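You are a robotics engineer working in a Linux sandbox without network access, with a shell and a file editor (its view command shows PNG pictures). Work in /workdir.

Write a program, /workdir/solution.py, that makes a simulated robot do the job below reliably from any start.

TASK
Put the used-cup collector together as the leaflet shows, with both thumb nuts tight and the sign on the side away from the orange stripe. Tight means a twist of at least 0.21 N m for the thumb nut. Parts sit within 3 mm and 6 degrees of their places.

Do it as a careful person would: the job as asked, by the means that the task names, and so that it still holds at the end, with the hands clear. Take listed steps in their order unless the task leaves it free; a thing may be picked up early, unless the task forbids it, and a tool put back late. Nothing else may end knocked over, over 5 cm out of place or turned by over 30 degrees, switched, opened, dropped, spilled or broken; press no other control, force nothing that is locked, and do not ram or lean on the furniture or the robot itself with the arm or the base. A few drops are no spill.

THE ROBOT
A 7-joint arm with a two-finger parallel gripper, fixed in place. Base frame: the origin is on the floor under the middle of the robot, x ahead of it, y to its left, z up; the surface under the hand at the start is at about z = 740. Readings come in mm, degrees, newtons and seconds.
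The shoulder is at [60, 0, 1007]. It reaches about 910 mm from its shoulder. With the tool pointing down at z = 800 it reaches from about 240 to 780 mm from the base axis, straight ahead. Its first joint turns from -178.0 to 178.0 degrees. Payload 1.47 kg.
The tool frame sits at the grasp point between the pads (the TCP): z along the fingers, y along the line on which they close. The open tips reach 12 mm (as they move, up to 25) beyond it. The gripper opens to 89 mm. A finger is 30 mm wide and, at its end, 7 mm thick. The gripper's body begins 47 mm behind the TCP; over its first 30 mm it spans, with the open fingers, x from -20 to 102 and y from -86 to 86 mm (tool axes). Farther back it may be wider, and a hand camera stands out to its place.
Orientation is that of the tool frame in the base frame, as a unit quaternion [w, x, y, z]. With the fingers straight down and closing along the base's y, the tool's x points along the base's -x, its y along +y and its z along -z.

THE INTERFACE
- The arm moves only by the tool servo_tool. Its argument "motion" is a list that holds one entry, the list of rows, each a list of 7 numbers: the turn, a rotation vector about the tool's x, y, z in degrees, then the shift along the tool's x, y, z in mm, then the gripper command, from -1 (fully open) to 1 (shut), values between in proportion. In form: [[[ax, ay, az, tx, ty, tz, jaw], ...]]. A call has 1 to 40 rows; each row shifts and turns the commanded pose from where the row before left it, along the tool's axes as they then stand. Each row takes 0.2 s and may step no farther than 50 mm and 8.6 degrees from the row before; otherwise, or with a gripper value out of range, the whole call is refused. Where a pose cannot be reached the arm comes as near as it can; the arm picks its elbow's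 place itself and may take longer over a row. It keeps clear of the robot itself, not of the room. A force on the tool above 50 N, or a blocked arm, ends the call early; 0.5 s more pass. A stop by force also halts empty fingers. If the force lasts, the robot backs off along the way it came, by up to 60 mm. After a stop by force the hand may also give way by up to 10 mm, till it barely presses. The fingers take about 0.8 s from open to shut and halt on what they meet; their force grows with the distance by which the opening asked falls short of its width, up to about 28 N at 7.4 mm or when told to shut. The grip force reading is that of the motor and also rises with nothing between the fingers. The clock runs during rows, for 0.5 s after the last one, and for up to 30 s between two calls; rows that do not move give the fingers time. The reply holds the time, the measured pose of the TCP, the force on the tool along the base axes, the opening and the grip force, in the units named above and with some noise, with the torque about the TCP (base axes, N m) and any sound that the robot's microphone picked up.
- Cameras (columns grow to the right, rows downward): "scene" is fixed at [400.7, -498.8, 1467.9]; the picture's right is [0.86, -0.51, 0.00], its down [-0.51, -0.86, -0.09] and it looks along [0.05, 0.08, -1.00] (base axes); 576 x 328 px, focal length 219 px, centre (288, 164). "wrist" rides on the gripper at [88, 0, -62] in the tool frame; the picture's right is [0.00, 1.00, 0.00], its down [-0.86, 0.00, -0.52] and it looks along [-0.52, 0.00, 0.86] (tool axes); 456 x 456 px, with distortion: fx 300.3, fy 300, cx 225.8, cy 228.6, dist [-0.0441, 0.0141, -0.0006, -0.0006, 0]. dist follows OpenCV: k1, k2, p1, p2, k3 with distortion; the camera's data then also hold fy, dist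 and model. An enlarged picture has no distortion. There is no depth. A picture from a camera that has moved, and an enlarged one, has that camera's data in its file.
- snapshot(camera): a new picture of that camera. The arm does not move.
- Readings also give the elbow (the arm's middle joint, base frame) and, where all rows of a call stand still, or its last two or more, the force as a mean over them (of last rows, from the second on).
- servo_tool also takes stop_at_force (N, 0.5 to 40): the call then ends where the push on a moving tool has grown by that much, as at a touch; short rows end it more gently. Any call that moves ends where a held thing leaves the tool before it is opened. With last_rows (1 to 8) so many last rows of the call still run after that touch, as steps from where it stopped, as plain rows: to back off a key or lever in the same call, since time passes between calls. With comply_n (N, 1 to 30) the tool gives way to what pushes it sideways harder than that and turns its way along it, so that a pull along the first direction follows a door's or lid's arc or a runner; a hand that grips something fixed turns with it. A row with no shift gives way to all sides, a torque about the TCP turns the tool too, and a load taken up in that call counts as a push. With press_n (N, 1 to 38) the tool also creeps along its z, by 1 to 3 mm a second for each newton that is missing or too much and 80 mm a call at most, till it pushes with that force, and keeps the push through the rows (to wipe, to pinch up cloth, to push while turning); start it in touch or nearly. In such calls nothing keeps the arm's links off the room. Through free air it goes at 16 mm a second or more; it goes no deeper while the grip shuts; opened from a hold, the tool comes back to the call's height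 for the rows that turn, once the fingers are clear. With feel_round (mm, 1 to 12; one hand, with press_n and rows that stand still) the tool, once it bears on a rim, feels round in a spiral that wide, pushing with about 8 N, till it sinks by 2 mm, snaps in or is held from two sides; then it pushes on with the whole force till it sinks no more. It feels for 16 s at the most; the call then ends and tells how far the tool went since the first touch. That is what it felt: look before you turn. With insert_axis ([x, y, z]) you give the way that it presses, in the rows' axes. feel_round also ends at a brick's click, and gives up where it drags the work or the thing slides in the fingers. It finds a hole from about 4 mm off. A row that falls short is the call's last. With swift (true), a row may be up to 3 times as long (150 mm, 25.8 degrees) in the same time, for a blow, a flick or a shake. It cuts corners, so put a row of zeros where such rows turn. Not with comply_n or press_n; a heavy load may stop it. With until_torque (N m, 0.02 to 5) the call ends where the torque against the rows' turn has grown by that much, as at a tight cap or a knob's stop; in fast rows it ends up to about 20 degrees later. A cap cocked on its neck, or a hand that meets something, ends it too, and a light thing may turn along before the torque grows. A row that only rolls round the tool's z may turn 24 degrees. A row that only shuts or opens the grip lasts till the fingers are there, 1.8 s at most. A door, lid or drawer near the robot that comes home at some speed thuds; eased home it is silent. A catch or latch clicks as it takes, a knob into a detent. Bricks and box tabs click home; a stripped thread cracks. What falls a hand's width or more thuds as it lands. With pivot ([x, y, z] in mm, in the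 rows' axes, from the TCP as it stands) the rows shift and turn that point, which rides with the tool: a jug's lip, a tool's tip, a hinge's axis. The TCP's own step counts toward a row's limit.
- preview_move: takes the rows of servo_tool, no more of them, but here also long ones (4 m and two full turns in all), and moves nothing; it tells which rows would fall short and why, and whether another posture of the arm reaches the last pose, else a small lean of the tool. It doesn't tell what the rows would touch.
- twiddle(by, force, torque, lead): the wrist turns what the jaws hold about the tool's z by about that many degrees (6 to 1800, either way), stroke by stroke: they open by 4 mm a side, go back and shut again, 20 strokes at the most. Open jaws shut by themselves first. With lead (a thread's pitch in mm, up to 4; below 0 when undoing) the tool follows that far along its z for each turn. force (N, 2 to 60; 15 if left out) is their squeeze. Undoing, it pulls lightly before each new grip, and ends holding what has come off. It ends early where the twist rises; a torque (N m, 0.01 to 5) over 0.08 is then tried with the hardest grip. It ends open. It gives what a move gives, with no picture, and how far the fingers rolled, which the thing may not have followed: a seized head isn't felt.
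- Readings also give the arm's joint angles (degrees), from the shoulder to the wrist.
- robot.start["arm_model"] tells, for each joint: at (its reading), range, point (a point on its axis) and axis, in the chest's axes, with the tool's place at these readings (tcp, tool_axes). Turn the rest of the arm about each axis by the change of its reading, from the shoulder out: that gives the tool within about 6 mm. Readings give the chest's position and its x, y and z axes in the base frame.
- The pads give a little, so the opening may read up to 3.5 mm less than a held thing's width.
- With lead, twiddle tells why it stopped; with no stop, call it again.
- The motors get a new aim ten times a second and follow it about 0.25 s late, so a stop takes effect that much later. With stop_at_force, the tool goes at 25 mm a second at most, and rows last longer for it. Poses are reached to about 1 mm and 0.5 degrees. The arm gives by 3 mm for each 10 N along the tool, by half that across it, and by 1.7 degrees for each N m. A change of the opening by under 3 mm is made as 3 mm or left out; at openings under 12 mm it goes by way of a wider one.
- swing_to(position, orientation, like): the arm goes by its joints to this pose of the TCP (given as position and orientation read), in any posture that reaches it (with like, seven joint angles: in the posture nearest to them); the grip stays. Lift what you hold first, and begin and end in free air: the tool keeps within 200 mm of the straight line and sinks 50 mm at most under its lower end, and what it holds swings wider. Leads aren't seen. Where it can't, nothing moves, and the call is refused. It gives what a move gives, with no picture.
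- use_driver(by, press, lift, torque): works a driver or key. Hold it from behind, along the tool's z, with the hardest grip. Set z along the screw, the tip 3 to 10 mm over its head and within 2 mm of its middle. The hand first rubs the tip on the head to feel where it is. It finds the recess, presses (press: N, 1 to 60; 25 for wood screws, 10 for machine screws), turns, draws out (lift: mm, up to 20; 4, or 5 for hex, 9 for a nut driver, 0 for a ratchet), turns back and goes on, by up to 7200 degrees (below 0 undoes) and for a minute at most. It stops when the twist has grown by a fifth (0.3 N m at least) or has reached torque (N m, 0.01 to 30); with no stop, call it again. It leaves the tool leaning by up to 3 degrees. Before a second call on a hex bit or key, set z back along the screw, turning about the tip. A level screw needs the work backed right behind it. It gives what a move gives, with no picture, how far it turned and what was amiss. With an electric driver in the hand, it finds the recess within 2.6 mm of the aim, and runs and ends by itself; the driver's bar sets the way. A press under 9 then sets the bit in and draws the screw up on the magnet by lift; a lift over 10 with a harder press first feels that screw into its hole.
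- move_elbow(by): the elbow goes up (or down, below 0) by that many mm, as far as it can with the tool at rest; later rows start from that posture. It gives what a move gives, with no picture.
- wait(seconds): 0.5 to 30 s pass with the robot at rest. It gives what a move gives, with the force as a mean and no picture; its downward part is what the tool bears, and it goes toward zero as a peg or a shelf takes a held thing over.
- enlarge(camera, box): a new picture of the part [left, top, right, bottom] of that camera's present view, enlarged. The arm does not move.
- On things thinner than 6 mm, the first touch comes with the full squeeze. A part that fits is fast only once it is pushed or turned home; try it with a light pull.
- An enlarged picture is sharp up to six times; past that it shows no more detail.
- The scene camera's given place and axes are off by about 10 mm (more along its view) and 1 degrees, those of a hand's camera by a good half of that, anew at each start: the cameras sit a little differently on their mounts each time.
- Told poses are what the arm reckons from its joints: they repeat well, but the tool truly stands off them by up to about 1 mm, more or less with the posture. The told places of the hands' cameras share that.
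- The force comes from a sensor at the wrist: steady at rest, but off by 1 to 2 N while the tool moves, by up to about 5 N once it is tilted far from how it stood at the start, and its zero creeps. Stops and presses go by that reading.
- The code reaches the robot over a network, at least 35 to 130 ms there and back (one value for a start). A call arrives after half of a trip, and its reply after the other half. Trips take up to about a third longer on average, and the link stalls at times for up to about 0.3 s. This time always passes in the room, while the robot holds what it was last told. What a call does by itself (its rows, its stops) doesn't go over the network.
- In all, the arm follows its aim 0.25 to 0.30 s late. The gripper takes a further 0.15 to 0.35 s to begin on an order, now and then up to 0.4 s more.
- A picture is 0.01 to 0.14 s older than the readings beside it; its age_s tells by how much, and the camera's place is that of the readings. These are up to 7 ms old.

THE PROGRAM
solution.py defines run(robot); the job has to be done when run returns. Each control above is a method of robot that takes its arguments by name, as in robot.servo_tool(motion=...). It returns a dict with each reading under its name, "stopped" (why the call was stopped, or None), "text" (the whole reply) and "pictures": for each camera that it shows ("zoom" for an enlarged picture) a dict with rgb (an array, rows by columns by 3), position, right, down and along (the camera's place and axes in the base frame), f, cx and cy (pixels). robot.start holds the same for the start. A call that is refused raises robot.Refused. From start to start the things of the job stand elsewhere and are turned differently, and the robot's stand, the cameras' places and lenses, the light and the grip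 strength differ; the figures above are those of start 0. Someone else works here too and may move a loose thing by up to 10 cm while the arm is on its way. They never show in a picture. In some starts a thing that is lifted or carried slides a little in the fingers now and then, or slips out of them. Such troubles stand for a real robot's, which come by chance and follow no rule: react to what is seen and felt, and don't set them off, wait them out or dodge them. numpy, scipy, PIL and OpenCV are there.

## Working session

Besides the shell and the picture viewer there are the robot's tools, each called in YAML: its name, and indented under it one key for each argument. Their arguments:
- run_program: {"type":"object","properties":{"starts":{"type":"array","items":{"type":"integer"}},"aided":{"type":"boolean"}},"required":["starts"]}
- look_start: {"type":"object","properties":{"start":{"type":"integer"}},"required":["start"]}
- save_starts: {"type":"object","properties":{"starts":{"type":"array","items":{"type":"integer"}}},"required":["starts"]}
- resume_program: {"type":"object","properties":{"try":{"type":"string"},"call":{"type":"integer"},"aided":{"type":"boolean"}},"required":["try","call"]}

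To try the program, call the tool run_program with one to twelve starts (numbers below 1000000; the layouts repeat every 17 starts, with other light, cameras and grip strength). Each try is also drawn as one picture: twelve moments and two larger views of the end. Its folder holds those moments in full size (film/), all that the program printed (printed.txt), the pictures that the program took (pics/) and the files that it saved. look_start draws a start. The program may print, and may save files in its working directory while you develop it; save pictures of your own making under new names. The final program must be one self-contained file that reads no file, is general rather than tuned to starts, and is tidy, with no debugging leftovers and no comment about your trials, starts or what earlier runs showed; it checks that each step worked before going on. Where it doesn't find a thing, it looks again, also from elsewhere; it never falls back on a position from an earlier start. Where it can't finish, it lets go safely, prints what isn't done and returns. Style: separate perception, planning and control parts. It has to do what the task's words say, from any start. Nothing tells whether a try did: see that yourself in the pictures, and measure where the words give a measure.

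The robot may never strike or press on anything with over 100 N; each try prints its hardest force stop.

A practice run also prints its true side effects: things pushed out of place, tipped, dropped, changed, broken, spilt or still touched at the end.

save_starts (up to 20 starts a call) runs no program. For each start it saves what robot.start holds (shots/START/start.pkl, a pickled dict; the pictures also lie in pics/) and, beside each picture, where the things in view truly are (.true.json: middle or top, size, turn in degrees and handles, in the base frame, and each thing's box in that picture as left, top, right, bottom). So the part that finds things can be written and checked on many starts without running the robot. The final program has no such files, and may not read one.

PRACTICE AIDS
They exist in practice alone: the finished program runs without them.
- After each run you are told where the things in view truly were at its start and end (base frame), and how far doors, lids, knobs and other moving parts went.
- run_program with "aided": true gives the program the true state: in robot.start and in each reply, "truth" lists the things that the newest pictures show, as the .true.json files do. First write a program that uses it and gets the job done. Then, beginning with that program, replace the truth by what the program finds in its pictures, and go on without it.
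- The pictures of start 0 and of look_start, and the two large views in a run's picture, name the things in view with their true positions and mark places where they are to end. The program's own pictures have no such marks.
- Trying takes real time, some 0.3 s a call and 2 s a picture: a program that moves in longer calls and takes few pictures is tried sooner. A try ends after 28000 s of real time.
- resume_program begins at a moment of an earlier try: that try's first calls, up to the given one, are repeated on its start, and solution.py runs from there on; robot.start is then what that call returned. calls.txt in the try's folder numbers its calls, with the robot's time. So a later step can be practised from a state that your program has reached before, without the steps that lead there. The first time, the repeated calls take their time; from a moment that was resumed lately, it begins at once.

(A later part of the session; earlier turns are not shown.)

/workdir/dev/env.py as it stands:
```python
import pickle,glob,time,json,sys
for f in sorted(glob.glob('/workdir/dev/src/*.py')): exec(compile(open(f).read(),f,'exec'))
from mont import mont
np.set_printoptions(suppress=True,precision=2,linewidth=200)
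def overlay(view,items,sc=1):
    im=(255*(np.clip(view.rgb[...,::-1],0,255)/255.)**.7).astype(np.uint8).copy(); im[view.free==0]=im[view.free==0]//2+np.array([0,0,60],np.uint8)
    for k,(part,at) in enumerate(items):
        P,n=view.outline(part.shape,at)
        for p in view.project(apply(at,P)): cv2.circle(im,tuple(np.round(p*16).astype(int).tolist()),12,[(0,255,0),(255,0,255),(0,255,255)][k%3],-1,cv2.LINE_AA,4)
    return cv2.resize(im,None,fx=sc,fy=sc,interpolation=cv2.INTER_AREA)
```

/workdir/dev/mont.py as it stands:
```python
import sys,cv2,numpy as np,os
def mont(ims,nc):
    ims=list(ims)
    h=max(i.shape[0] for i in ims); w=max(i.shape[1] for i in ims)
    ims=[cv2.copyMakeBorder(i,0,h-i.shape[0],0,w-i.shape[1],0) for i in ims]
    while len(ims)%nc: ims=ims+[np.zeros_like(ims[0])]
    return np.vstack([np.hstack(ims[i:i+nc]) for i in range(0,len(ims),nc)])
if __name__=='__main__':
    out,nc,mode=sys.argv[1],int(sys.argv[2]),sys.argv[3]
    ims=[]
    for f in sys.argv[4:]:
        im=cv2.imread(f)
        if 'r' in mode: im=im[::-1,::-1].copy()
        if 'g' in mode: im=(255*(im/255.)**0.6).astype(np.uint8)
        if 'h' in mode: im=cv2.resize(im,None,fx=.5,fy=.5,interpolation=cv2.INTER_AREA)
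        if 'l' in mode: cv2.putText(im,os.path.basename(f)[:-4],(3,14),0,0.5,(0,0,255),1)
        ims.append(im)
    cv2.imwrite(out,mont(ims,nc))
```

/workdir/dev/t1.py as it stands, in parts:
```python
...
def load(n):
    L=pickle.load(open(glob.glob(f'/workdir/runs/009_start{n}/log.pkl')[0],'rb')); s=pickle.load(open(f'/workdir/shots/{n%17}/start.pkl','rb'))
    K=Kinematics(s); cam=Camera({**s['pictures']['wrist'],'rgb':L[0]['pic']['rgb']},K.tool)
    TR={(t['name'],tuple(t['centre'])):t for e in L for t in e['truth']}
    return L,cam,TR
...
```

```bash
cd /workdir/dev; sed -n 1,75p src/c_parts.py; grep -n "^def measure" -A75 src/d_perception.py
```

```text
TABLE = 740.
DECK = 14.      # top of the base's slab
SPIGOT_Y = 82.  # the tubes' seats, to either side of the middle
POST_Y = 147.
POST_TOP = 167.
PLATE_FOOT = DECK + 130
PLATE_TOP = 6.
COLLAR_TOP = 22.
SLOT_X = 45.
SLOT_TOP = 20.
SPOUT = 38.     # length of the funnel's spout
LEDGE = 59.     # height of the ledge in the funnel
THREAD = 7.5    # a nut drops onto its post till it stands this far above the plate
PITCH = 1.25
SIDES = (-1, 1)

_SPIGOT = [(0, DECK), (42.4, DECK), (42.4, DECK + 7), (39, DECK + 12), (0, DECK + 12)]
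_SPIGOTS = [Lathe(_SPIGOT, (0, side * SPIGOT_Y), soft=[2]) for side in SIDES]
_RING = Lathe([(27.9, DECK), (32, DECK), (32, DECK + 8), (29.4, DECK + 8), (27.9, DECK + 6.5)], soft=[4])
_POSTS = [Lathe([(0, DECK), (4, DECK), (4, POST_TOP - 1.2), (3, POST_TOP), (0, POST_TOP)],
                (0, side * POST_Y), soft=[2]) for side in SIDES]
_COLLAR = Lathe([(10.5, PLATE_TOP), (19, PLATE_TOP), (19, COLLAR_TOP), (12, COLLAR_TOP), (10.5, COLLAR_TOP - 1.5)],
                soft=[0, 4])

SLOT = Shape(Block((10.8, 66.8), (PLATE_TOP, SLOT_TOP), (SLOT_X, 0), corner=2),
             Hole(Block((4.7, 60.7), (PLATE_TOP, SLOT_TOP), (SLOT_X, 0))))
SPIGOT = Part("spigot", Shape(Lathe(_SPIGOT, soft=[2])), [Bulk((85,), (DECK, DECK + 12))], "dark")
COLLAR = Part("collar", Shape(_COLLAR), [Bulk((38,), (PLATE_TOP, COLLAR_TOP))], "dark")
BASE = Part("base", Shape(*_SPIGOTS, _RING, *_POSTS),
            [Bulk((116, 330), (0, DECK))] + [Bulk((11,), (0, POST_TOP), (0, side * POST_Y)) for side in SIDES]
            + [Bulk((85,), (0, DECK + 12), (0, side * SPIGOT_Y)) for side in SIDES],
            "dark", Shape(*_SPIGOTS), symmetry=360, landmark=(SPIGOT, (0, SPIGOT_Y, 0)))
BOTTLE = Part("drain bottle",
              Shape(Lathe([(0, 0), (27, 0), (27, 93), (15.5, 108), (15.5, 120), (13.5, 120), (13.5, 2), (0, 2)],
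                          soft=[2, 3, 6])),
              [Bulk((54,), (0, 100)), Bulk((31,), (100, 120))], "pale",
              Shape(disc(24, 5, 85)), [np.eye(4), lying(90, 27)],
              grips=[Grip((0, 0, z), 14, 54, 74) for z in (78, 48, 20, 88, 6)])
TUBE = Part("cup tube", Shape(Lathe([(43, 0), (46, 0), (46, 130), (43, 130)])),
            [Bulk((92,), (0, 130))], "green", rests=[np.eye(4), lying(90, 46)],
            grips=[Grip((0, 44.5, 116), 14, 4, 34, (0, 180), range(-20, 21, 10)),
                   Grip((0, 44.5, 114), 0, 4, 34, (0, 180), range(-65, 66, 10), corner=-Z)])
PLATE = Part("top plate",
             Shape(Block((110, 330), (1, PLATE_TOP), corner=12), _COLLAR, *SLOT.pieces,
                   *[Hole(disc(radius, 1, PLATE_TOP, (0, side * y)))
                     for radius, y in ((41.45, SPIGOT_Y), (4.7, POST_Y)) for side in SIDES]),
             [Bulk((110, 330), (0, PLATE_TOP)), Bulk((38,), (0, COLLAR_TOP)),
              Bulk((11, 67), (0, SLOT_TOP), (SLOT_X, 0))], "dark", rests=[pose((0, 0, 9))], symmetry=360,
             landmark=(COLLAR, (0, 0, 0)),
             grips=[Grip((0, 0, 14), 6, 38, 46, spins=(0, 180, 90, 270), leans=(0, -5, 5, -10, 10))])
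NUT = Part("thumb nut",
           Shape(Lathe([(5, 0), (8.7, 0), (8.7, 5), (14.05, 5), (14.6, 5.6), (14.6, 14), (14.05, 15), (4.35, 15),
                        (4.35, .7)], soft=[4, 5, 8])),
           [Bulk((30,), (0, 15))], "neutral", rests=[np.eye(4), lying(90, 15), lying(180, 15)],
           stopovers=[np.eye(4), lying(90, 15), lying(90, 22)],
           grips=[Grip((0, 0, 10), 7, 30, 46), Grip((0, 0, 14), 0, 30, 40, corner=Z)])
FUNNEL = Part("drain funnel",
              Shape(Lathe([(7.5, 0), (8.6, 0), (10, 1.5), (10, SPOUT), (16.5, SPOUT), (29, 53.7), (29, 70), (26.5, 70),
                           (26.5, LEDGE), (21, LEDGE), (21, 52), (7.5, 40)], soft=[0, 1, 2, 3, 4, 5, 8, 10, 11])),
              [Bulk((20,), (0, SPOUT)), Bulk((44,), (SPOUT, LEDGE)), Bulk((58,), (47, 70), bore=53)], "orange",
              rests=[np.eye(4), lying(70.5, 9.9), lying(180, 70)], stopovers=[lying(70.5, 9.9), lying(90, 29)],
              grips=[Grip((0, 0, 62), 9, 58, 74), Grip((0, 0, 69), 0, 58, 68, corner=Z), Grip((0, 0, 20), 9, 20, 36)])
STRAINER = Part("strainer",
                Shape(Lathe([(0, 0), (24.75, 0), (24.75, 3), (6.5, 3), (6.5, 24), (5.5, 25), (0, 25)], soft=[1, 4])),
                [Bulk((49.5,), (0, 3)), Bulk((13,), (0, 25))], "neutral",
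                rests=[np.eye(4), lying(130, 20.1)], stopovers=[np.eye(4), lying(45, 18), lying(62, 22)],
                grips=[Grip((0, 0, 19), 7, 13, 22), Grip((0, 0, 1.5), 7, 49.5, 66)])
SIGN = Part("sign", Shape(Block((4, 60), (0, 110))), [Bulk((4, 60), (0, 110))], "yellow",
            Shape(Block((4, 56), (20, 108))), [np.eye(4), lying(90, 2)], symmetry=180,
            stopovers=[lying(90, 2)],
            grips=[Grip((0, 0, 94), 14, 4, 28, spins=[90])]
            + [Grip((1.7, 0, z), 0, 60, 69, (0, 180), range(-155, 156, 10), corner=X) for z in (85, 55, 25)])

KIT = {PLATE: 1, TUBE: 2, BOTTLE: 1, FUNNEL: 1, SIGN: 1, STRAINER: 1, NUT: 2}

197:def measure(views, part, guess, spread, blockers=(), frame=None):
198-    """Fits a part's edges to one or more pictures.
199-
200-    `spread` is how far the guess may be off, as a twist in `frame` (the part's middle, level, if left out).
201-    """
202-    frame = pose(apply(guess, part.middle)) if frame is None else frame
203-    spread, local = np.maximum(spread, 1e-3), inverse(frame) @ guess
204-
205-    def placed(values):
206-        return frame @ twist(values) @ local
207-
208-    def outlines(values, spacing):
209-        every = [(view, *view.outline(part.shape, placed(values), spacing, blockers)) for view in views]
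210-        return [outline for outline in every if len(outline[1]) >= 12]
211-
212-    def narrow():
213-        """Narrows the spread down by trying many poses on ever less blurred edges."""
214-        random = np.random.default_rng(0)
215-        values, scatter = np.zeros(6), np.diag(spread ** 2.)
216-        for remaining in range(6, 0, -1):
217-            tried = np.vstack([values, random.multivariate_normal(values, scatter, 500)])
218-            turns = Rotation.from_rotvec(tried[:, 3:], degrees=True).as_matrix()
219-            merit = -.002 * ((tried / spread) ** 2).sum(1)
220-            for view, points, normals in outlines(values, 8):
221-                moved = apply(frame, apply(local, points) @ turns.transpose(0, 2, 1) + tried[:, None, :3])
222-                blur = np.clip(.4 * np.abs(np.diff(view.project(moved[:40]), axis=0)).mean(), 1, 2 * remaining)
223-                match, in_view = view.edge_match(moved, normals, blur)
224-                merit += match * np.sqrt(in_view / max(in_view[0], .05)).clip(0, 1) / len(views)
225-            best = tried[np.argsort(-merit)[:20]]
226-            values, scatter = best[:5].mean(0), np.cov(best.T) + .02 * scatter
227-        return values
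228-
229-    def settle(values):
230-        """Moves the pose till the part's outline lies on the pictures' edges."""
231-        for reach in (5, 4, 3, 3, 2.5, 2.5):
232-            stiffness, pull = np.diag(2 / spread ** 2), -2 * values / spread ** 2
233-            for view, points, normals in outlines(values, 5):
234-                pixels = view.project(apply(placed(values), points))
235-                offsets, weights = view.nearest_edges(pixels, normals, reach)
236-                weights = weights / (1 + (offsets / (.35 * reach)) ** 2) ** 1.5
237-                effect = np.array([((view.project(apply(placed(values + nudge), points)) - pixels) * normals).sum(1)
238-                                   for nudge in 1e-3 * np.eye(6)]) / 1e-3
239-                stiffness, pull = stiffness + (effect * weights) @ effect.T, pull + (effect * weights) @ offsets
240-            values = values + np.linalg.solve(stiffness, pull)
241-        return Sighting(views, part, placed(values), blockers)
242-
243-    near, far = settle(np.zeros(6)), settle(narrow())
244-    return far if far.edges > near.edges + .015 else near
245-
246-
247-class Ground:
248-    """The heights of the table and of the upright things on it, around a place."""
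249-    CELL, REACH = 3, 390
250-
251-    def __init__(self, centre, things):
252-        self.corner, span = centre[:2] - self.REACH, np.arange(0, 2 * self.REACH, self.CELL)
253-        places = np.dstack([*np.meshgrid(*(self.corner[:, None] + span), indexing="ij"), np.zeros((len(span),) * 2)])
254-        self.heights = np.full(places.shape[:2], TABLE)
255-        for thing in things:
256-            for bulk in thing.part.bulk if thing.upright and thing.part is not STAND else ():
257-                places[..., 2] = level = apply(thing.at, bulk.middle)[2]
258-                above = bulk.distance(apply(inverse(thing.at), places) * [1, 1, 0] + bulk.middle * Z) < -1
259-                if bulk.half[1] + bulk.half[0] > 15:  # nothing comes to rest on a post
260-                    self.heights[above] = np.maximum(self.heights[above], level + bulk.half[2])
261-
262-    def dropped(self, origins, part, way):
263-        """These origins, raised or lowered till the part, turned this way, bears on the ground."""
264-        middle = apply(way, part.middle)
265-        points = apply(way, part.skin)
266-        points = points[points[:, 2] < middle[2] + 1]
267-        places = origins[:, None, :2] + (middle + .8 * (points - middle))[:, :2]
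268-        cells = np.clip((places - self.corner) / self.CELL + .5, 0, len(self.heights) - 1).astype(int)
269-        return np.c_[origins[:, :2], (self.heights[cells[..., 0], cells[..., 1]] - points[:, 2]).max(1)]
270-
271-
272-def candidates(views, part, ways, places, step, agreeing, most=6, ground=None):
```

```bash
cd /workdir/dev; cat > turns.py <<'E'
import glob,pickle,sys,re
from env import *
for d in sorted(glob.glob('/workdir/runs/04[0-6]_*')+glob.glob('/workdir/runs/03[5-9]_*')):
    try: D=pickle.load(open(d+'/log.pkl','rb'))
    except Exception as e: continue
    out=[]
    for k,e in enumerate(D['log']):
        if e.get('tag',e.get('name'))=='turned' or (e.get('args') and e['args'][0]=='turned'):
            out.append((k,e))
    if '-k' in sys.argv:
        print(D['log'][5].keys()); print({k:v for k,v in D['log'][5].items() if k not in('pic','things')}); break
E
python turns.py -k; sed -n 1,60p dbg.py; cat devnote.py 2>/dev/null | head -50; cat build.sh
```

```text
dict_keys(['tag', 'items', 'pic', 'call', 'things', 'held', 'hold', 'grip', 'aim', 'tool', 'jaw', 'opening', 'mount', 'balance'])
{'tag': 'before grasp', 'items': [('drain bottle', array([[   0.26,   -0.97,    0.  ,  235.8 ],
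       [   0.97,    0.26,    0.  , -575.51],
       [  -0.  ,    0.  ,    1.  ,  740.62],
       [   0.  ,    0.  ,    0.  ,    1.  ]]))], 'call': 55, 'held': None, 'hold': None, 'grip': None, 'aim': array([[  -0.26,   -0.97,    0.  ,  235.51],
       [  -0.97,    0.26,    0.  , -575.81],
       [   0.  ,    0.  ,   -1.  ,  886.53],
       [   0.  ,    0.  ,    0.  ,    1.  ]]), 'tool': array([[  -0.26,   -0.97,    0.  ,  235.1 ],
       [  -0.97,    0.26,   -0.  , -575.5 ],
       [  -0.  ,   -0.  ,   -1.  ,  886.8 ],
       [   0.  ,    0.  ,    0.  ,    1.  ]]), 'jaw': -0.6647919010123733, 'opening': 73.9, 'mount': array([[ 1.  ,  0.  , -0.  ,  5.25],
       [-0.  ,  1.  ,  0.  ,  0.02],
       [ 0.  , -0.  ,  1.  ,  2.21],
       [ 0.  ,  0.  ,  0.  ,  1.  ]]), 'balance': array([1.03, 1.  , 0.97], dtype=float32)}


# ---- development only ----
import pickle, time, traceback, copy
np.set_printoptions(suppress=True, precision=2, linewidth=250)
_LOG = []
_PARTS = {p.name: p for p in list(globals().values()) if isinstance(p, Part)}
class _Proxy:
    def __init__(s, robot, n=0):
        s.r, s.n, s.start, s.Refused, s.f = robot, n, robot.start, robot.Refused, open('calls_full.txt', 'w')
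    def __getattr__(s, name):
        def call(**k):
            s.n += 1
            a = dict(k)
            if 'motion' in a: m = np.array(a.pop('motion')[0]); a['rows'] = len(m); a['sum'] = m[:, :6].sum(0).round(2).tolist(); a['jaw'] = round(m[-1, 6], 2)
            if 'position' in a: a = {q: np.round(v, 1).tolist() for q, v in a.items() if q != 'orientation'}
            try: r = getattr(s.r, name)(**k)
            except s.Refused as e: print(s.n, name, a, 'REFUSED', e, file=s.f, flush=True); raise
            print(s.n, name, a, '->', *[r.get(q) for q in ('position', 'force', 'ft_torque', 'grip_width', 'finger_force', 'stopped') if r.get(q) is not None],
                  [l for l in r['text'].split('\n') if ':' not in l[:18] or 'sound' in l[:18]] if name != 'enlarge' else '', file=s.f, flush=True)
            s.last = r
            return r
        return call
def _overlay(view, items):
    im = (255 * (np.clip(view.rgb[..., ::-1], 0, 255) / 255.) ** .6).astype(np.uint8).copy()
    im[view.free == 0] = im[view.free == 0] * .8 + np.array([0, 0, 25])
    for k, (part, at) in enumerate(items):
        P, n = view.outline(part.shape, at, 7)
        for p in view.project(apply(at, P)):
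            cv2.circle(im, tuple(np.round(p * 16).astype(int).tolist()), 12, [(0, 255, 0), (255, 0, 255)][k % 2], -1, cv2.LINE_AA, 4)
    return im
def _state(j):
    th = lambda t: (t.part.name, {k: v for k, v in t.__dict__.items() if isinstance(v, (np.ndarray, bool, np.bool_, int, float, type(None)))})
    return dict(call=j.arm.robot.n, things=[th(t) for t in j.scene.things] if j.scene else [], held=j.held and th(j.held), hold=j.hold, grip=j.held and j.held.part.grips.index(j.grip),
                aim=j.arm.aim, tool=j.arm.tool, jaw=j.arm.jaw, opening=j.arm.opening, mount=j.camera.mount, balance=j.camera.balance)
def note(tag, *a, view=None):
    out, items = [], []
    for i, x in enumerate(a):
        if isinstance(x, Sighting):
            items.append((a[i + 1], x.at))
            b = note.job.base.at if note.job.base else np.eye(4)
            l = inverse(b) @ x.at
            out.append('m%.2f e%.2f v%.2f at%s tilt%.1f' % (x.merit, x.edges, x.in_view, l[:3, 3].round(1), angle_between(l[:3, 2], Z)))
        elif isinstance(x, Part): out[:0] = [x.name] * (x.name not in out)
        elif isinstance(x, float): out.append('%.2f' % x)
        else: out.append(str(x)[:40] if isinstance(x, str) and x.startswith('stopped in') else str(x))
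    k = len(_LOG)
    if not (_LOG and tag in ('search', 'examined') and out == note.last): print(f'{k}/{note.job.arm.robot.n} {tag}:', *out, file=note.f, flush=True)
    note.last = out
    _LOG.append(dict(tag=tag, items=[(p.name, at) for p, at in items], pic=getattr(view, 'raw', None), **_state(note.job)))
    if view is not None:
        im = _overlay(view, items); cv2.putText(im, f'{k} {tag}', (3, 14), 0, .55, (0, 255, 255), 1); cv2.imwrite('n%03d.png' % k, im)
_view_init = View.__init__
def _vi(self, camera, picture, tcp, opening):
    _view_init(self, camera, picture, tcp, opening); self.raw = dict(picture, tcp=tcp, opening=opening)
View.__init__ = _vi
_asm_init = Assembly.__init__
def _ai(self, robot):
    _asm_init(self, robot); note.job = self; self.start = robot.start
Assembly.__init__ = _ai
#!/bin/bash
cd /workdir/dev; cat src/*.py $@ dbg.py > ../solution.py; python -m py_compile ../solution.py && wc -l ../solution.py
```

```bash
cd /workdir/runs; ls 046_start164 | grep -v "^n[0-9]" ; for d in 046_* 043_* 042_*; do echo == $d; grep -h "turned" $d/notes.txt 2>/dev/null| cut -c1-200; grep -h twiddle $d/calls_full.txt | sed 's/ -> \[.*\] \([0-9.]*\) \([0-9.]*\) / /' | cut -c1-330; done | head -110
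```

```text
calls.txt
calls_full.txt
film
film.png
log.pkl
notes.txt
pics
printed.txt
solution.py
== 046_start164
70/255 turned: thumb nut m0.62 e0.62 v1.00 at[  0.9 145.2 154.3] tilt0.2 2.50  gap 4.27
71/263 turned: thumb nut m0.59 e0.59 v1.00 at[  0.9 145.3 151.2] tilt0.1 2.50  gap 1.19
72/271 turned: thumb nut m0.70 e0.70 v1.00 at[   0.8 -147.3  153.8] tilt0.1 2.50  gap 3.80
73/279 turned: thumb nut m0.28 e0.28 v1.00 at[   0.6 -147.9  152. ] tilt0.0 2.24  gap 2.04
74/287 turned: thumb nut m0.32 e0.32 v1.00 at[   0.5 -147.9  152.7] tilt0.1 0.83  gap 2.69
75/295 turned: thumb nut m0.56 e0.56 v1.00 at[   0.3 -147.9  149.2] tilt0.1 2.50 the twist at the wrist rose to the torque asked for gap -0.81
76/303 turned: thumb nut m0.71 e0.71 v1.00 at[  0.9 145.  150. ] tilt0.2 2.50 the twist at the wrist rose to the torque asked for gap -0.04
77/311 turned: thumb nut m0.62 e0.62 v1.00 at[   0.9 -147.5  149.7] tilt0.1 2.50 the twist at the wrist rose to the torque asked for gap -0.31
253 twiddle {'by': 900.0, 'lead': np.float64(1.25)} []
261 twiddle {'by': 900.0, 'lead': np.float64(1.25)} []
269 twiddle {'by': 900.0, 'lead': np.float64(1.25)} []
277 twiddle {'by': 805.2035754142198, 'lead': np.float64(1.25)} []
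285 twiddle {'by': 298.9954806011847, 'lead': np.float64(1.25)} []
293 twiddle {'by': 900.0, 'lead': np.float64(1.25), 'torque': 0.3} the twist at the wrist rose to the torque asked for []
301 twiddle {'by': 900.0, 'lead': np.float64(1.25), 'torque': 0.3} the twist at the wrist rose to the torque asked for []
309 twiddle {'by': 900.0, 'lead': np.float64(1.25), 'torque': 0.3} the twist at the wrist rose to the torque asked for []
== 046_start165
79/298 turned: thumb nut m0.51 e0.51 v1.00 at[ -0.4 147.4 154.9] tilt0.1 2.50  gap 4.90
80/306 turned: thumb nut m0.44 e0.44 v1.00 at[ -0.3 147.4 151.8] tilt0.1 2.50  gap 1.75
81/314 turned: thumb nut m0.51 e0.51 v1.00 at[ -0.1 146.9 151.4] tilt0.1 0.60  gap 1.38
82/322 turned: thumb nut m0.58 e0.58 v1.00 at[  -0.4 -146.7  155.1] tilt0.1 2.50  gap 5.09
83/330 turned: thumb nut m0.55 e0.55 v1.00 at[  -0.4 -146.7  151.9] tilt0.1 2.50  gap 1.88
84/338 turned: thumb nut m0.55 e0.55 v1.00 at[  -0.3 -147.3  151.6] tilt0.1 0.71  gap 1.62
85/346 turned: thumb nut m0.44 e0.44 v1.00 at[  -0.4 -147.1  150.7] tilt0.0 2.50 the twist at the wrist rose to the torque asked for gap 0.74
86/354 turned: thumb nut m0.39 e0.39 v1.00 at[ -0.4 147.3 150.4] tilt0.1 2.50 the twist at the wrist rose to the torque asked for gap 0.40
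87/362 turned: thumb nut m0.63 e0.63 v1.00 at[  -0.1 -147.   151.4] tilt0.2 2.50 the twist at the wrist rose to the torque asked for gap 1.38
296 twiddle {'by': 900.0, 'lead': np.float64(1.25)} []
304 twiddle {'by': 900.0, 'lead': np.float64(1.25)} []
312 twiddle {'by': 216.5175438126898, 'lead': np.float64(1.25)} []
320 twiddle {'by': 900.0, 'lead': np.float64(1.25)} []
328 twiddle {'by': 900.0, 'lead': np.float64(1.25)} []
336 twiddle {'by': 254.03673637571046, 'lead': np.float64(1.25)} []
344 twiddle {'by': 900.0, 'lead': np.float64(1.25), 'torque': 0.3} the twist at the wrist rose to the torque asked for []
352 twiddle {'by': 900.0, 'lead': np.float64(1.25), 'torque': 0.3} the twist at the wrist rose to the torque asked for []
360 twiddle {'by': 900.0, 'lead': np.float64(1.25), 'torque': 0.3} the twist at the wrist rose to the torque asked for []
== 046_start166
77/271 turned: thumb nut m0.64 e0.64 v1.00 at[  0.1 147.4 154.9] tilt0.1 2.50  gap 4.90
78/279 turned: thumb nut m0.60 e0.60 v1.00 at[ -0.  147.2 151.4] tilt0.1 2.50  gap 1.45
79/287 turned: thumb nut m0.66 e0.66 v1.00 at[   0.2 -146.8  154.5] tilt0.1 2.50  gap 4.48
80/295 turned: thumb nut m0.62 e0.62 v1.00 at[   0.2 -146.9  151.4] tilt0.1 2.50  gap 1.36
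81/303 turned: thumb nut m0.61 e0.61 v1.00 at[   0.  -147.   150.1] tilt0.0 2.50 the twist at the wrist rose to the torque asked for gap 0.14
82/311 turned: thumb nut m0.52 e0.52 v1.00 at[ -0.1 147.2 150.4] tilt0.1 2.50 the twist at the wrist rose to the torque asked for gap 0.38
83/319 turned: thumb nut m0.46 e0.46 v1.00 at[  -0.1 -147.1  149.9] tilt0.1 2.50 the twist at the wrist rose to the torque asked for gap -0.05
269 twiddle {'by': 900.0, 'lead': np.float64(1.25)} []
277 twiddle {'by': 900.0, 'lead': np.float64(1.25)} []
285 twiddle {'by': 900.0, 'lead': np.float64(1.25)} []
293 twiddle {'by': 900.0, 'lead': np.float64(1.25)} []
301 twiddle {'by': 900.0, 'lead': np.float64(1.25), 'torque': 0.3} the twist at the wrist rose to the torque asked for []
309 twiddle {'by': 900.0, 'lead': np.float64(1.25), 'torque': 0.3} the twist at the wrist rose to the torque asked for []
317 twiddle {'by': 900.0, 'lead': np.float64(1.25), 'torque': 0.3} the twist at the wrist rose to the torque asked for []
== 046_start167
95/360 turned: thumb nut m0.56 e0.56 v1.00 at[ -0.1 147.1 155.1] tilt0.1 2.50  gap 5.10
96/368 turned: thumb nut m0.52 e0.52 v1.00 at[ -0.1 147.  152. ] tilt0.1 2.50  gap 1.96
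97/376 turned: thumb nut m0.42 e0.42 v1.00 at[  0.1 147.1 151.1] tilt0.2 0.76  gap 1.11
98/384 turned: thumb nut m0.40 e0.40 v1.00 at[   0.1 -147.4  155.2] tilt0.1 2.50  gap 5.22
99/392 turned: thumb nut m0.36 e0.36 v1.00 at[   0.1 -147.4  151.9] tilt0.1 2.50  gap 1.94
100/400 turned: thumb nut m0.36 e0.36 v1.00 at[  -0.3 -147.5  152.1] tilt0.1 0.75  gap 2.09
101/408 turned: thumb nut m0.37 e0.37 v1.00 at[  -0.2 -147.7  152.1] tilt0.1 2.50 the twist at the wrist rose to the torque asked for gap 2.07
102/416 turned: thumb nut m0.35 e0.35 v1.00 at[  0.1 147.  150.8] tilt0.2 2.50 the twist at the wrist rose to the torque asked for gap 0.82
103/424 turned: thumb nut m0.43 e0.43 v1.00 at[   0.2 -147.8  152.4] tilt0.1 2.50 the twist at the wrist rose to the torque asked for gap 2.41
358 twiddle {'by': 900.0, 'lead': np.float64(1.25)} []
366 twiddle {'by': 900.0, 'lead': np.float64(1.25)} []
374 twiddle {'by': 275.2056846213891, 'lead': np.float64(1.25)} []
382 twiddle {'by': 900.0, 'lead': np.float64(1.25)} []
390 twiddle {'by': 900.0, 'lead': np.float64(1.25)} []
398 twiddle {'by': 270.1946974035782, 'lead': np.float64(1.25)} []
406 twiddle {'by': 900.0, 'lead': np.float64(1.25), 'torque': 0.3} the twist at the wrist rose to the torque asked for []
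414 twiddle {'by': 900.0, 'lead': np.float64(1.25), 'torque': 0.3} the twist at the wrist rose to the torque asked for []
422 twiddle {'by': 900.0, 'lead': np.float64(1.25), 'torque': 0.3} the twist at the wrist rose to the torque asked for []
== 046_start168
71/260 turned: thumb nut m0.63 e0.63 v1.00 at[ -0.2 147.1 155.3] tilt0.2 2.50  gap 5.26
72/268 turned: thumb nut m0.58 e0.58 v1.00 at[ -0.1 147.1 152.4] tilt0.1 2.50  gap 2.40
73/276 turned: thumb nut m0.55 e0.55 v1.00 at[ -0.1 147.1 151. ] tilt0.1 1.12  gap 0.99
74/284 turned: thumb nut m0.61 e0.61 v1.00 at[  -0.5 -147.2  154.5] tilt0.1 2.50  gap 4.48
75/292 turned: thumb nut m0.60 e0.60 v1.00 at[  -0.5 -147.2  151.3] tilt0.0 2.50  gap 1.32
76/300 turned: thumb nut m0.62 e0.62 v1.00 at[  -0.3 -146.9  150.1] tilt0.0 2.50 the twist at the wrist rose to the torque asked for gap 0.13
77/308 turned: thumb nut m0.71 e0.71 v1.00 at[ -0.2 147.3 150.9] tilt0.2 2.50 the twist at the wrist rose to the torque asked for gap 0.92
78/316 turned: thumb nut m0.65 e0.65 v1.00 at[  -0.1 -147.   150.4] tilt0.1 2.50 the twist at the wrist rose to the torque asked for gap 0.44
258 twiddle {'by': 900.0, 'lead': np.float64(1.25)} []
266 twiddle {'by': 900.0, 'lead': np.float64(1.25)} []
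274 twiddle {'by': 401.86813551158775, 'lead': np.float64(1.25)} []
282 twiddle {'by': 900.0, 'lead': np.float64(1.25)} []
290 twiddle {'by': 900.0, 'lead': np.float64(1.25)} []
298 twiddle {'by': 900.0, 'lead': np.float64(1.25), 'torque': 0.3} the twist at the wrist rose to the torque asked for []
306 twiddle {'by': 900.0, 'lead': np.float64(1.25), 'torque': 0.3} the twist at the wrist rose to the torque asked for []
314 twiddle {'by': 900.0, 'lead': np.float64(1.25), 'torque': 0.3} the twist at the wrist rose to the torque asked for []
== 046_start169
73/261 turned: thumb nut m0.70 e0.70 v1.00 at[ -0.1 146.9 154.5] tilt0.1 2.50  gap 4.47
74/269 turned: thumb nut m0.74 e0.74 v1.00 at[ -0.1 146.8 151.3] tilt0.1 2.50  gap 1.25
75/277 turned: thumb nut m0.51 e0.51 v1.00 at[  -0.3 -147.3  156.4] tilt0.0 2.50  gap 6.43
76/285 turned: thumb nut m0.47 e0.47 v1.00 at[  -0.4 -147.3  153.3] tilt0.1 2.50  gap 3.31
77/293 turned: thumb nut m0.63 e0.63 v1.00 at[  -0.1 -147.6  150.1] tilt0.2 1.85 it turns too hard, or the strokes slip, at about 0.49 N m gap 0.15
78/301 turned: thumb nut m0.60 e0.60 v1.00 at[  -0.3 -146.9  149.8] tilt0.0 2.50 the twist at the wrist rose to the torque asked for gap -0.16
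79/309 turned: thumb nut m0.42 e0.42 v1.00 at[  0.2 146.7 151.1] tilt0.1 2.50 the twist at the wrist rose to the torque asked for gap 1.10
80/317 turned: thumb nut m0.57 e0.57 v1.00 at[  -0.3 -147.1  149.9] tilt0.1 2.50 the twist at the wrist rose to the torque asked for gap -0.11
259 twiddle {'by': 900.0, 'lead': np.float64(1.25)} []
267 twiddle {'by': 900.0, 'lead': np.float64(1.25)} []
275 twiddle {'by': 900.0, 'lead': np.float64(1.25)} []
283 twiddle {'by': 900.0, 'lead': np.float64(1.25)} []
291 twiddle {'by': 666.5205493300455, 'lead': np.float64(1.25)} it turns too hard, or the strokes slip, at about 0.49 N m []
299 twiddle {'by': 900.0, 'lead': np.float64(1.25), 'torque': 0.3} the twist at the wrist rose to the torque asked for []
307 twiddle {'by': 900.0, 'lead': np.float64(1.25), 'torque': 0.3} the twist at the wrist rose to the torque asked for []
315 twiddle {'by': 900.0, 'lead': np.float64(1.25), 'torque': 0.3} the twist at the wrist rose to the torque asked for []
== 043_start160
== 042_start154
122/426 turned: thumb nut m0.68 e0.68 v1.00 at[ -0.1 146.9 154.7] tilt0.1 2.50  gap 4.74
123/434 turned: thumb nut m0.69 e0.69 v1.00 at[ -0.1 146.8 151.9] tilt0.1 2.50  gap 1.91
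124/442 turned: thumb nut m0.50 e0.50 v1.00 at[ -0.2 147.  150.9] tilt0.1 0.72  gap 0.90
125/450 turned: thumb nut m0.52 e0.52 v1.00 at[  -0.  -146.9  155.3] tilt0.1 2.50  gap 5.25
```

```bash
cd /workdir/dev; sed -n 1,196p src/d_perception.py; grep -n "^def stripe_share" -B2 -A22 src/d_perception.py; cat env.py
```

```text
# ============================================================================
# Perception
# ============================================================================

FINGER_WIDTH = 30
FINGER = (0, 18, 38, 50, 75, 90, 120), (7, 10, 16, 36, 42, 42, 18)  # its thickness at these distances behind the tip


def tip_reach(opening):
    """How far the fingertips stand out beyond the TCP: the fingers swing on 55 mm links."""
    return np.sqrt(55 ** 2 - (opening / 2 - 9) ** 2) - 29.9


def finger_corners(opening):
    """For each finger, the corners of its tapering stretches, in the tool frame."""
    sections = list(zip(*FINGER))
    return [np.array([(edge * FINGER_WIDTH / 2, side * (opening / 2 + y), tip_reach(opening) - back)
                      for back, thickness in stretch for y in (0, thickness) for edge in SIDES])
            for side in SIDES for stretch in zip(sections, sections[1:])]


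def hidden(points, eye, things):
    """Which points lie behind one of these things."""
    behind = np.zeros(len(points), bool)
    ways, lengths = unit(eye - points), np.linalg.norm(eye - points, axis=1)
    for thing in things:
        back = inverse(thing.at)
        for bulk in thing.part.bulk:
            offset, radius = apply(thing.at, bulk.middle) - points, np.linalg.norm(bulk.half)
            near = np.flatnonzero(~behind & (np.linalg.norm(np.cross(offset, ways), axis=1) < radius))
            gone, least = np.full(len(near), 5.), np.full(len(near), np.inf)
            for _ in range(14 if len(near) else 0):
                ahead = bulk.distance(apply(back, points[near] + gone[:, None] * ways[near]))
                gone, least = np.minimum(gone + np.maximum(ahead, 3), lengths[near]), np.minimum(least, ahead)
            behind[near] = least < .7
    return behind


class Camera:
    """The hand camera: its told place on the tool, and how it truly sits on its mount."""

    def __init__(self, picture, tool):
        self.on_tool = inverse(tool) @ pose(picture["position"], self.axes(picture))
        self.focal, self.centre = picture["f"], np.array([picture["cx"], picture["cy"]])
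        self.width = picture["rgb"].shape[1]
        self.mount = np.eye(4)
        self.balance = np.ones(3, np.float32)  # gains that take out the colour cast

    @staticmethod
    def axes(picture):
        return Rotation.from_matrix(np.c_[picture["right"], picture["down"], picture["along"]]).as_matrix()

    def set_balance(self, view, grey_points):
        cast = np.median(view.read(view.rgb / self.balance + 4, view.project(grey_points))[0], 0)
        self.balance = (cast.mean() / cast).clip(.8, 1.25).astype(np.float32)

    def box_around(self, tool, points):
        """The square of the picture that holds these points."""
        seen = apply(inverse(tool @ self.on_tool @ self.mount), points)
        pixels = np.clip(seen[:, :2] / np.maximum(seen[:, 2:], 1) * self.focal + self.centre, 0, self.width)
        low, high = pixels.min(0), pixels.max(0)
        side = int(np.clip((high - low).max() + 10, self.width / 5, self.width))
        left, top = np.clip((low + high - side) / 2, 0, self.width - side).astype(int).tolist()
        return [left, top, left + side, top + side]


class View:
    """One undistorted picture of the hand camera."""

    def __init__(self, camera, picture, tcp, opening):
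        self.camera, self.tool = camera, pose(tcp, camera.axes(picture) @ camera.on_tool[:3, :3].T)
        self.told = self.tool @ camera.on_tool
        self.focal, self.centre = picture["f"], np.array([picture["cx"], picture["cy"]]) - .5
        self.rgb = cv2.GaussianBlur(picture["rgb"] * camera.balance, (0, 0), .9)
        self.free = np.zeros(self.rgb.shape[:2], np.uint8)
        self.free[4:-4, 4:-4] = 1
        for corners in finger_corners(opening):
            self.cover(apply(self.tool, corners))
        across, down = (cv2.Sobel(self.rgb, cv2.CV_32F, dx, 1 - dx, scale=1 / 8) for dx in (1, 0))
        xx, yy, xy = (across ** 2).sum(2), (down ** 2).sum(2), (across * down).sum(2)
        self.grain = max(np.sqrt(np.median(xx + yy)), .5)
        self._directions = {0: np.dstack([xx - yy, 2 * xy]) / (xx + yy + (2.5 * self.grain) ** 2)[..., None]}
        self._paints = {}

    @property
    def pose(self):
        return self.told @ self.camera.mount

    def project(self, points, camera_pose=None):
        seen = apply(inverse(self.pose if camera_pose is None else camera_pose), points)
        return seen[..., :2] / np.maximum(seen[..., 2:], 1) * self.focal + self.centre

    def scale(self, point):
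        """mm per pixel at a point."""
        return np.linalg.norm(point - self.pose[:3, 3]) / self.focal

    def cover(self, corners, margin=1.):
        """Leaves out the stretch of the picture that a convex thing hides."""
        hull = cv2.convexHull(np.clip(self.project(corners), -5000, 5000).astype(np.int32))
        cv2.fillPoly(self.free, [hull], 0)
        cv2.polylines(self.free, [hull], True, 0, 4 + int(2 * margin / self.scale(corners.mean(0))))

    def read(self, layer, pixels):
        """A layer's values at these pixels, and whether each is in clear view."""
        x, y = (np.clip(pixels[..., i] + .5, 0, layer.shape[1 - i] - 1).astype(int) for i in (0, 1))
        return layer[y, x], self.free[y, x] > 0

    def directions(self, blur):
        """The edges' doubled normal directions; near unit length on any clear edge."""
        blur = round(blur)
        if blur not in self._directions:
            self._directions[blur] = cv2.GaussianBlur(self._directions[0], (0, 0), blur)
        return self._directions[blur]

    def paint(self, name):
        """Where the picture has this kind of colour."""
        if name not in self._paints:
            r, g, b = np.moveaxis(self.rgb + 4, 2, 0)
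            neutral = (np.abs(np.log(b / r)) < .28) & (np.abs(np.log(g * g / (r * b))) < .25)
            self._paints[name] = {
                "green": (g > 1.25 * r) & (g > .98 * b),
                "orange": (r > 1.35 * g) & (r > 1.7 * b),
                "yellow": (g > 1.4 * b) & (r > .9 * g) & (r < 1.4 * g),
                "dark": neutral & (g < .9 * np.median(g)),
                "pale": neutral & (g > .6 * np.median(g)),
                "neutral": neutral,
                "any": g > 0}[name]
        return self._paints[name]

    def outline(self, shape, at, spacing=5, blockers=()):
        """The shape's edge points that the camera can see, and their normals in the picture."""
        eye = apply(inverse(at), self.pose[:3, 3])
        points, ways = shape.edges(eye, spacing * self.scale(at[:3, 3]))
        pixels = self.project(apply(at, points))
        keep = (np.abs(pixels / len(self.free) - .5) < .6).all(1)
        keep[keep] = ~shape.hides(points[keep], eye)
        keep[keep] = ~hidden(apply(at, points[keep]), self.pose[:3, 3], blockers)
        along = unit(self.project(apply(at, points[keep] + .1 * ways[keep])) - pixels[keep])
        return points[keep], np.c_[along[:, 1], -along[:, 0]]

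    def edge_match(self, points, normals, blur=0):
        """How well sets of points lie on edges with these normals (up to 1), and the share in view."""
        found, clear = self.read(self.directions(blur), self.project(points))
        wanted = np.c_[normals[:, 0] ** 2 - normals[:, 1] ** 2, 2 * normals[:, 0] * normals[:, 1]]
        count = clear.sum(-1)
        return ((found * wanted).sum(-1) * clear).sum(-1) / np.maximum(count, 12), count / max(len(normals), 1)

    def crosswise_match(self, points, normals, blur=0):
        """The same for the edges that run across most others: on mere long lines, these find nothing."""
        doubled = (normals @ [1, 1j]) ** 2
        crosswise = (doubled * doubled.sum().conj()).real < 0
        return self.edge_match(points[..., crosswise, :], normals[crosswise], blur)[0]

    def paint_match(self, name, points):
        """The share of each set of points that has this colour, and the share in view."""
        found, clear = self.read(self.paint(name), self.project(points))
        return (found & clear).sum(-1) / np.maximum(clear.sum(-1), 1), clear.mean(-1)

    def nearest_edges(self, pixels, normals, reach):
        """For each pixel, how far along its normal the nearest clear edge is, and how sure that is."""
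        steps = np.arange(-reach - 1, reach + 1.01, .5)
        colours = 0
        for aside in (-2, 0, 2):
            grid = pixels[:, None] + normals[:, None] * steps[:, None] + aside * normals[:, None, ::-1] * [1, -1]
            colours += cv2.remap(self.rgb, grid.astype(np.float32), None, cv2.INTER_CUBIC,
                                 borderMode=cv2.BORDER_REPLICATE) / 3
        slope = np.linalg.norm(colours[:, 2:] - colours[:, :-2], axis=2) / self.grain
        before, here, after, steps = slope[:, :-2], slope[:, 1:-1], slope[:, 2:], steps[2:-2]
        merit = ((here > before) & (here >= after)) * (
            np.minimum(here, 8) * np.exp(-(steps / reach) ** 2) + .01 * here)
        best = np.arange(len(pixels)), merit.argmax(1)
        bend = np.minimum(before[best] - 2 * here[best] + after[best], -1e-6)
        offsets = steps[best[1]] + np.clip(.25 * (before[best] - after[best]) / bend, -.5, .5)
        return offsets, np.clip((here[best] - 1.3) / 3, 0, 1) * (merit[best] > 0) * self.read(self.free, pixels)[1]


class Sighting:
    """A part's pose as some pictures show it, with the share of its edges that were found there."""

    def __init__(self, views, part, at, blockers):
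        self.at, seen = at, []
        # Pictures from different postures disagree by a fraction of a millimetre.
        play = np.array(list(itertools.product(np.arange(-.9, 1, .3) if len(views) > 1 else [0], repeat=2)))
        for view in views:
            points, normals = view.outline(part.shape, at, blockers=blockers)
            tried = apply(at, points) + (play @ view.pose[:3, :2].T)[:, None]
            edges, clear = view.edge_match(tried, normals)
            seen.append((edges.max(), view.crosswise_match(tried, normals).max(),
                         view.paint_match(part.paint, apply(at, part.flecks))[0],
                         clear.mean() * len(points) / max(len(view.outline(part.shape, at)[0]), 1)))
        shown = np.array(seen)[:, 3]
        self.edges, self.crosswise, paint, self.in_view = np.average(seen, 0, shown + 1e-6)
        enough = np.minimum(shown / .3, 1).sum() / min(len(views), 2)
        self.merit = self.edges * min(1, .5 + paint) * min(1, enough)


491-
492-
493:def stripe_share(view, base):
494-    """How much of the stripe's place on the base's -x face is orange, and the share of it in view."""
495-    rows = np.array([[(-58, y, z) for y in range(-40, 41, 4)] for z in range(2, 13)])
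496-    orange, in_view = view.paint_match("orange", apply(base, rows))
497-    return orange.max(), in_view.mean()
498-
499-
import pickle,glob,time,json,sys
for f in sorted(glob.glob('/workdir/dev/src/*.py')): exec(compile(open(f).read(),f,'exec'))
from mont import mont
np.set_printoptions(suppress=True,precision=2,linewidth=200)
def overlay(view,items,sc=1):
    im=(255*(np.clip(view.rgb[...,::-1],0,255)/255.)**.7).astype(np.uint8).copy(); im[view.free==0]=im[view.free==0]//2+np.array([0,0,60],np.uint8)
    for k,(part,at) in enumerate(items):
        P,n=view.outline(part.shape,at)
        for p in view.project(apply(at,P)): cv2.circle(im,tuple(np.round(p*16).astype(int).tolist()),12,[(0,255,0),(255,0,255),(0,255,255)][k%3],-1,cv2.LINE_AA,4)
    return cv2.resize(im,None,fx=sc,fy=sc,interpolation=cv2.INTER_AREA)
```

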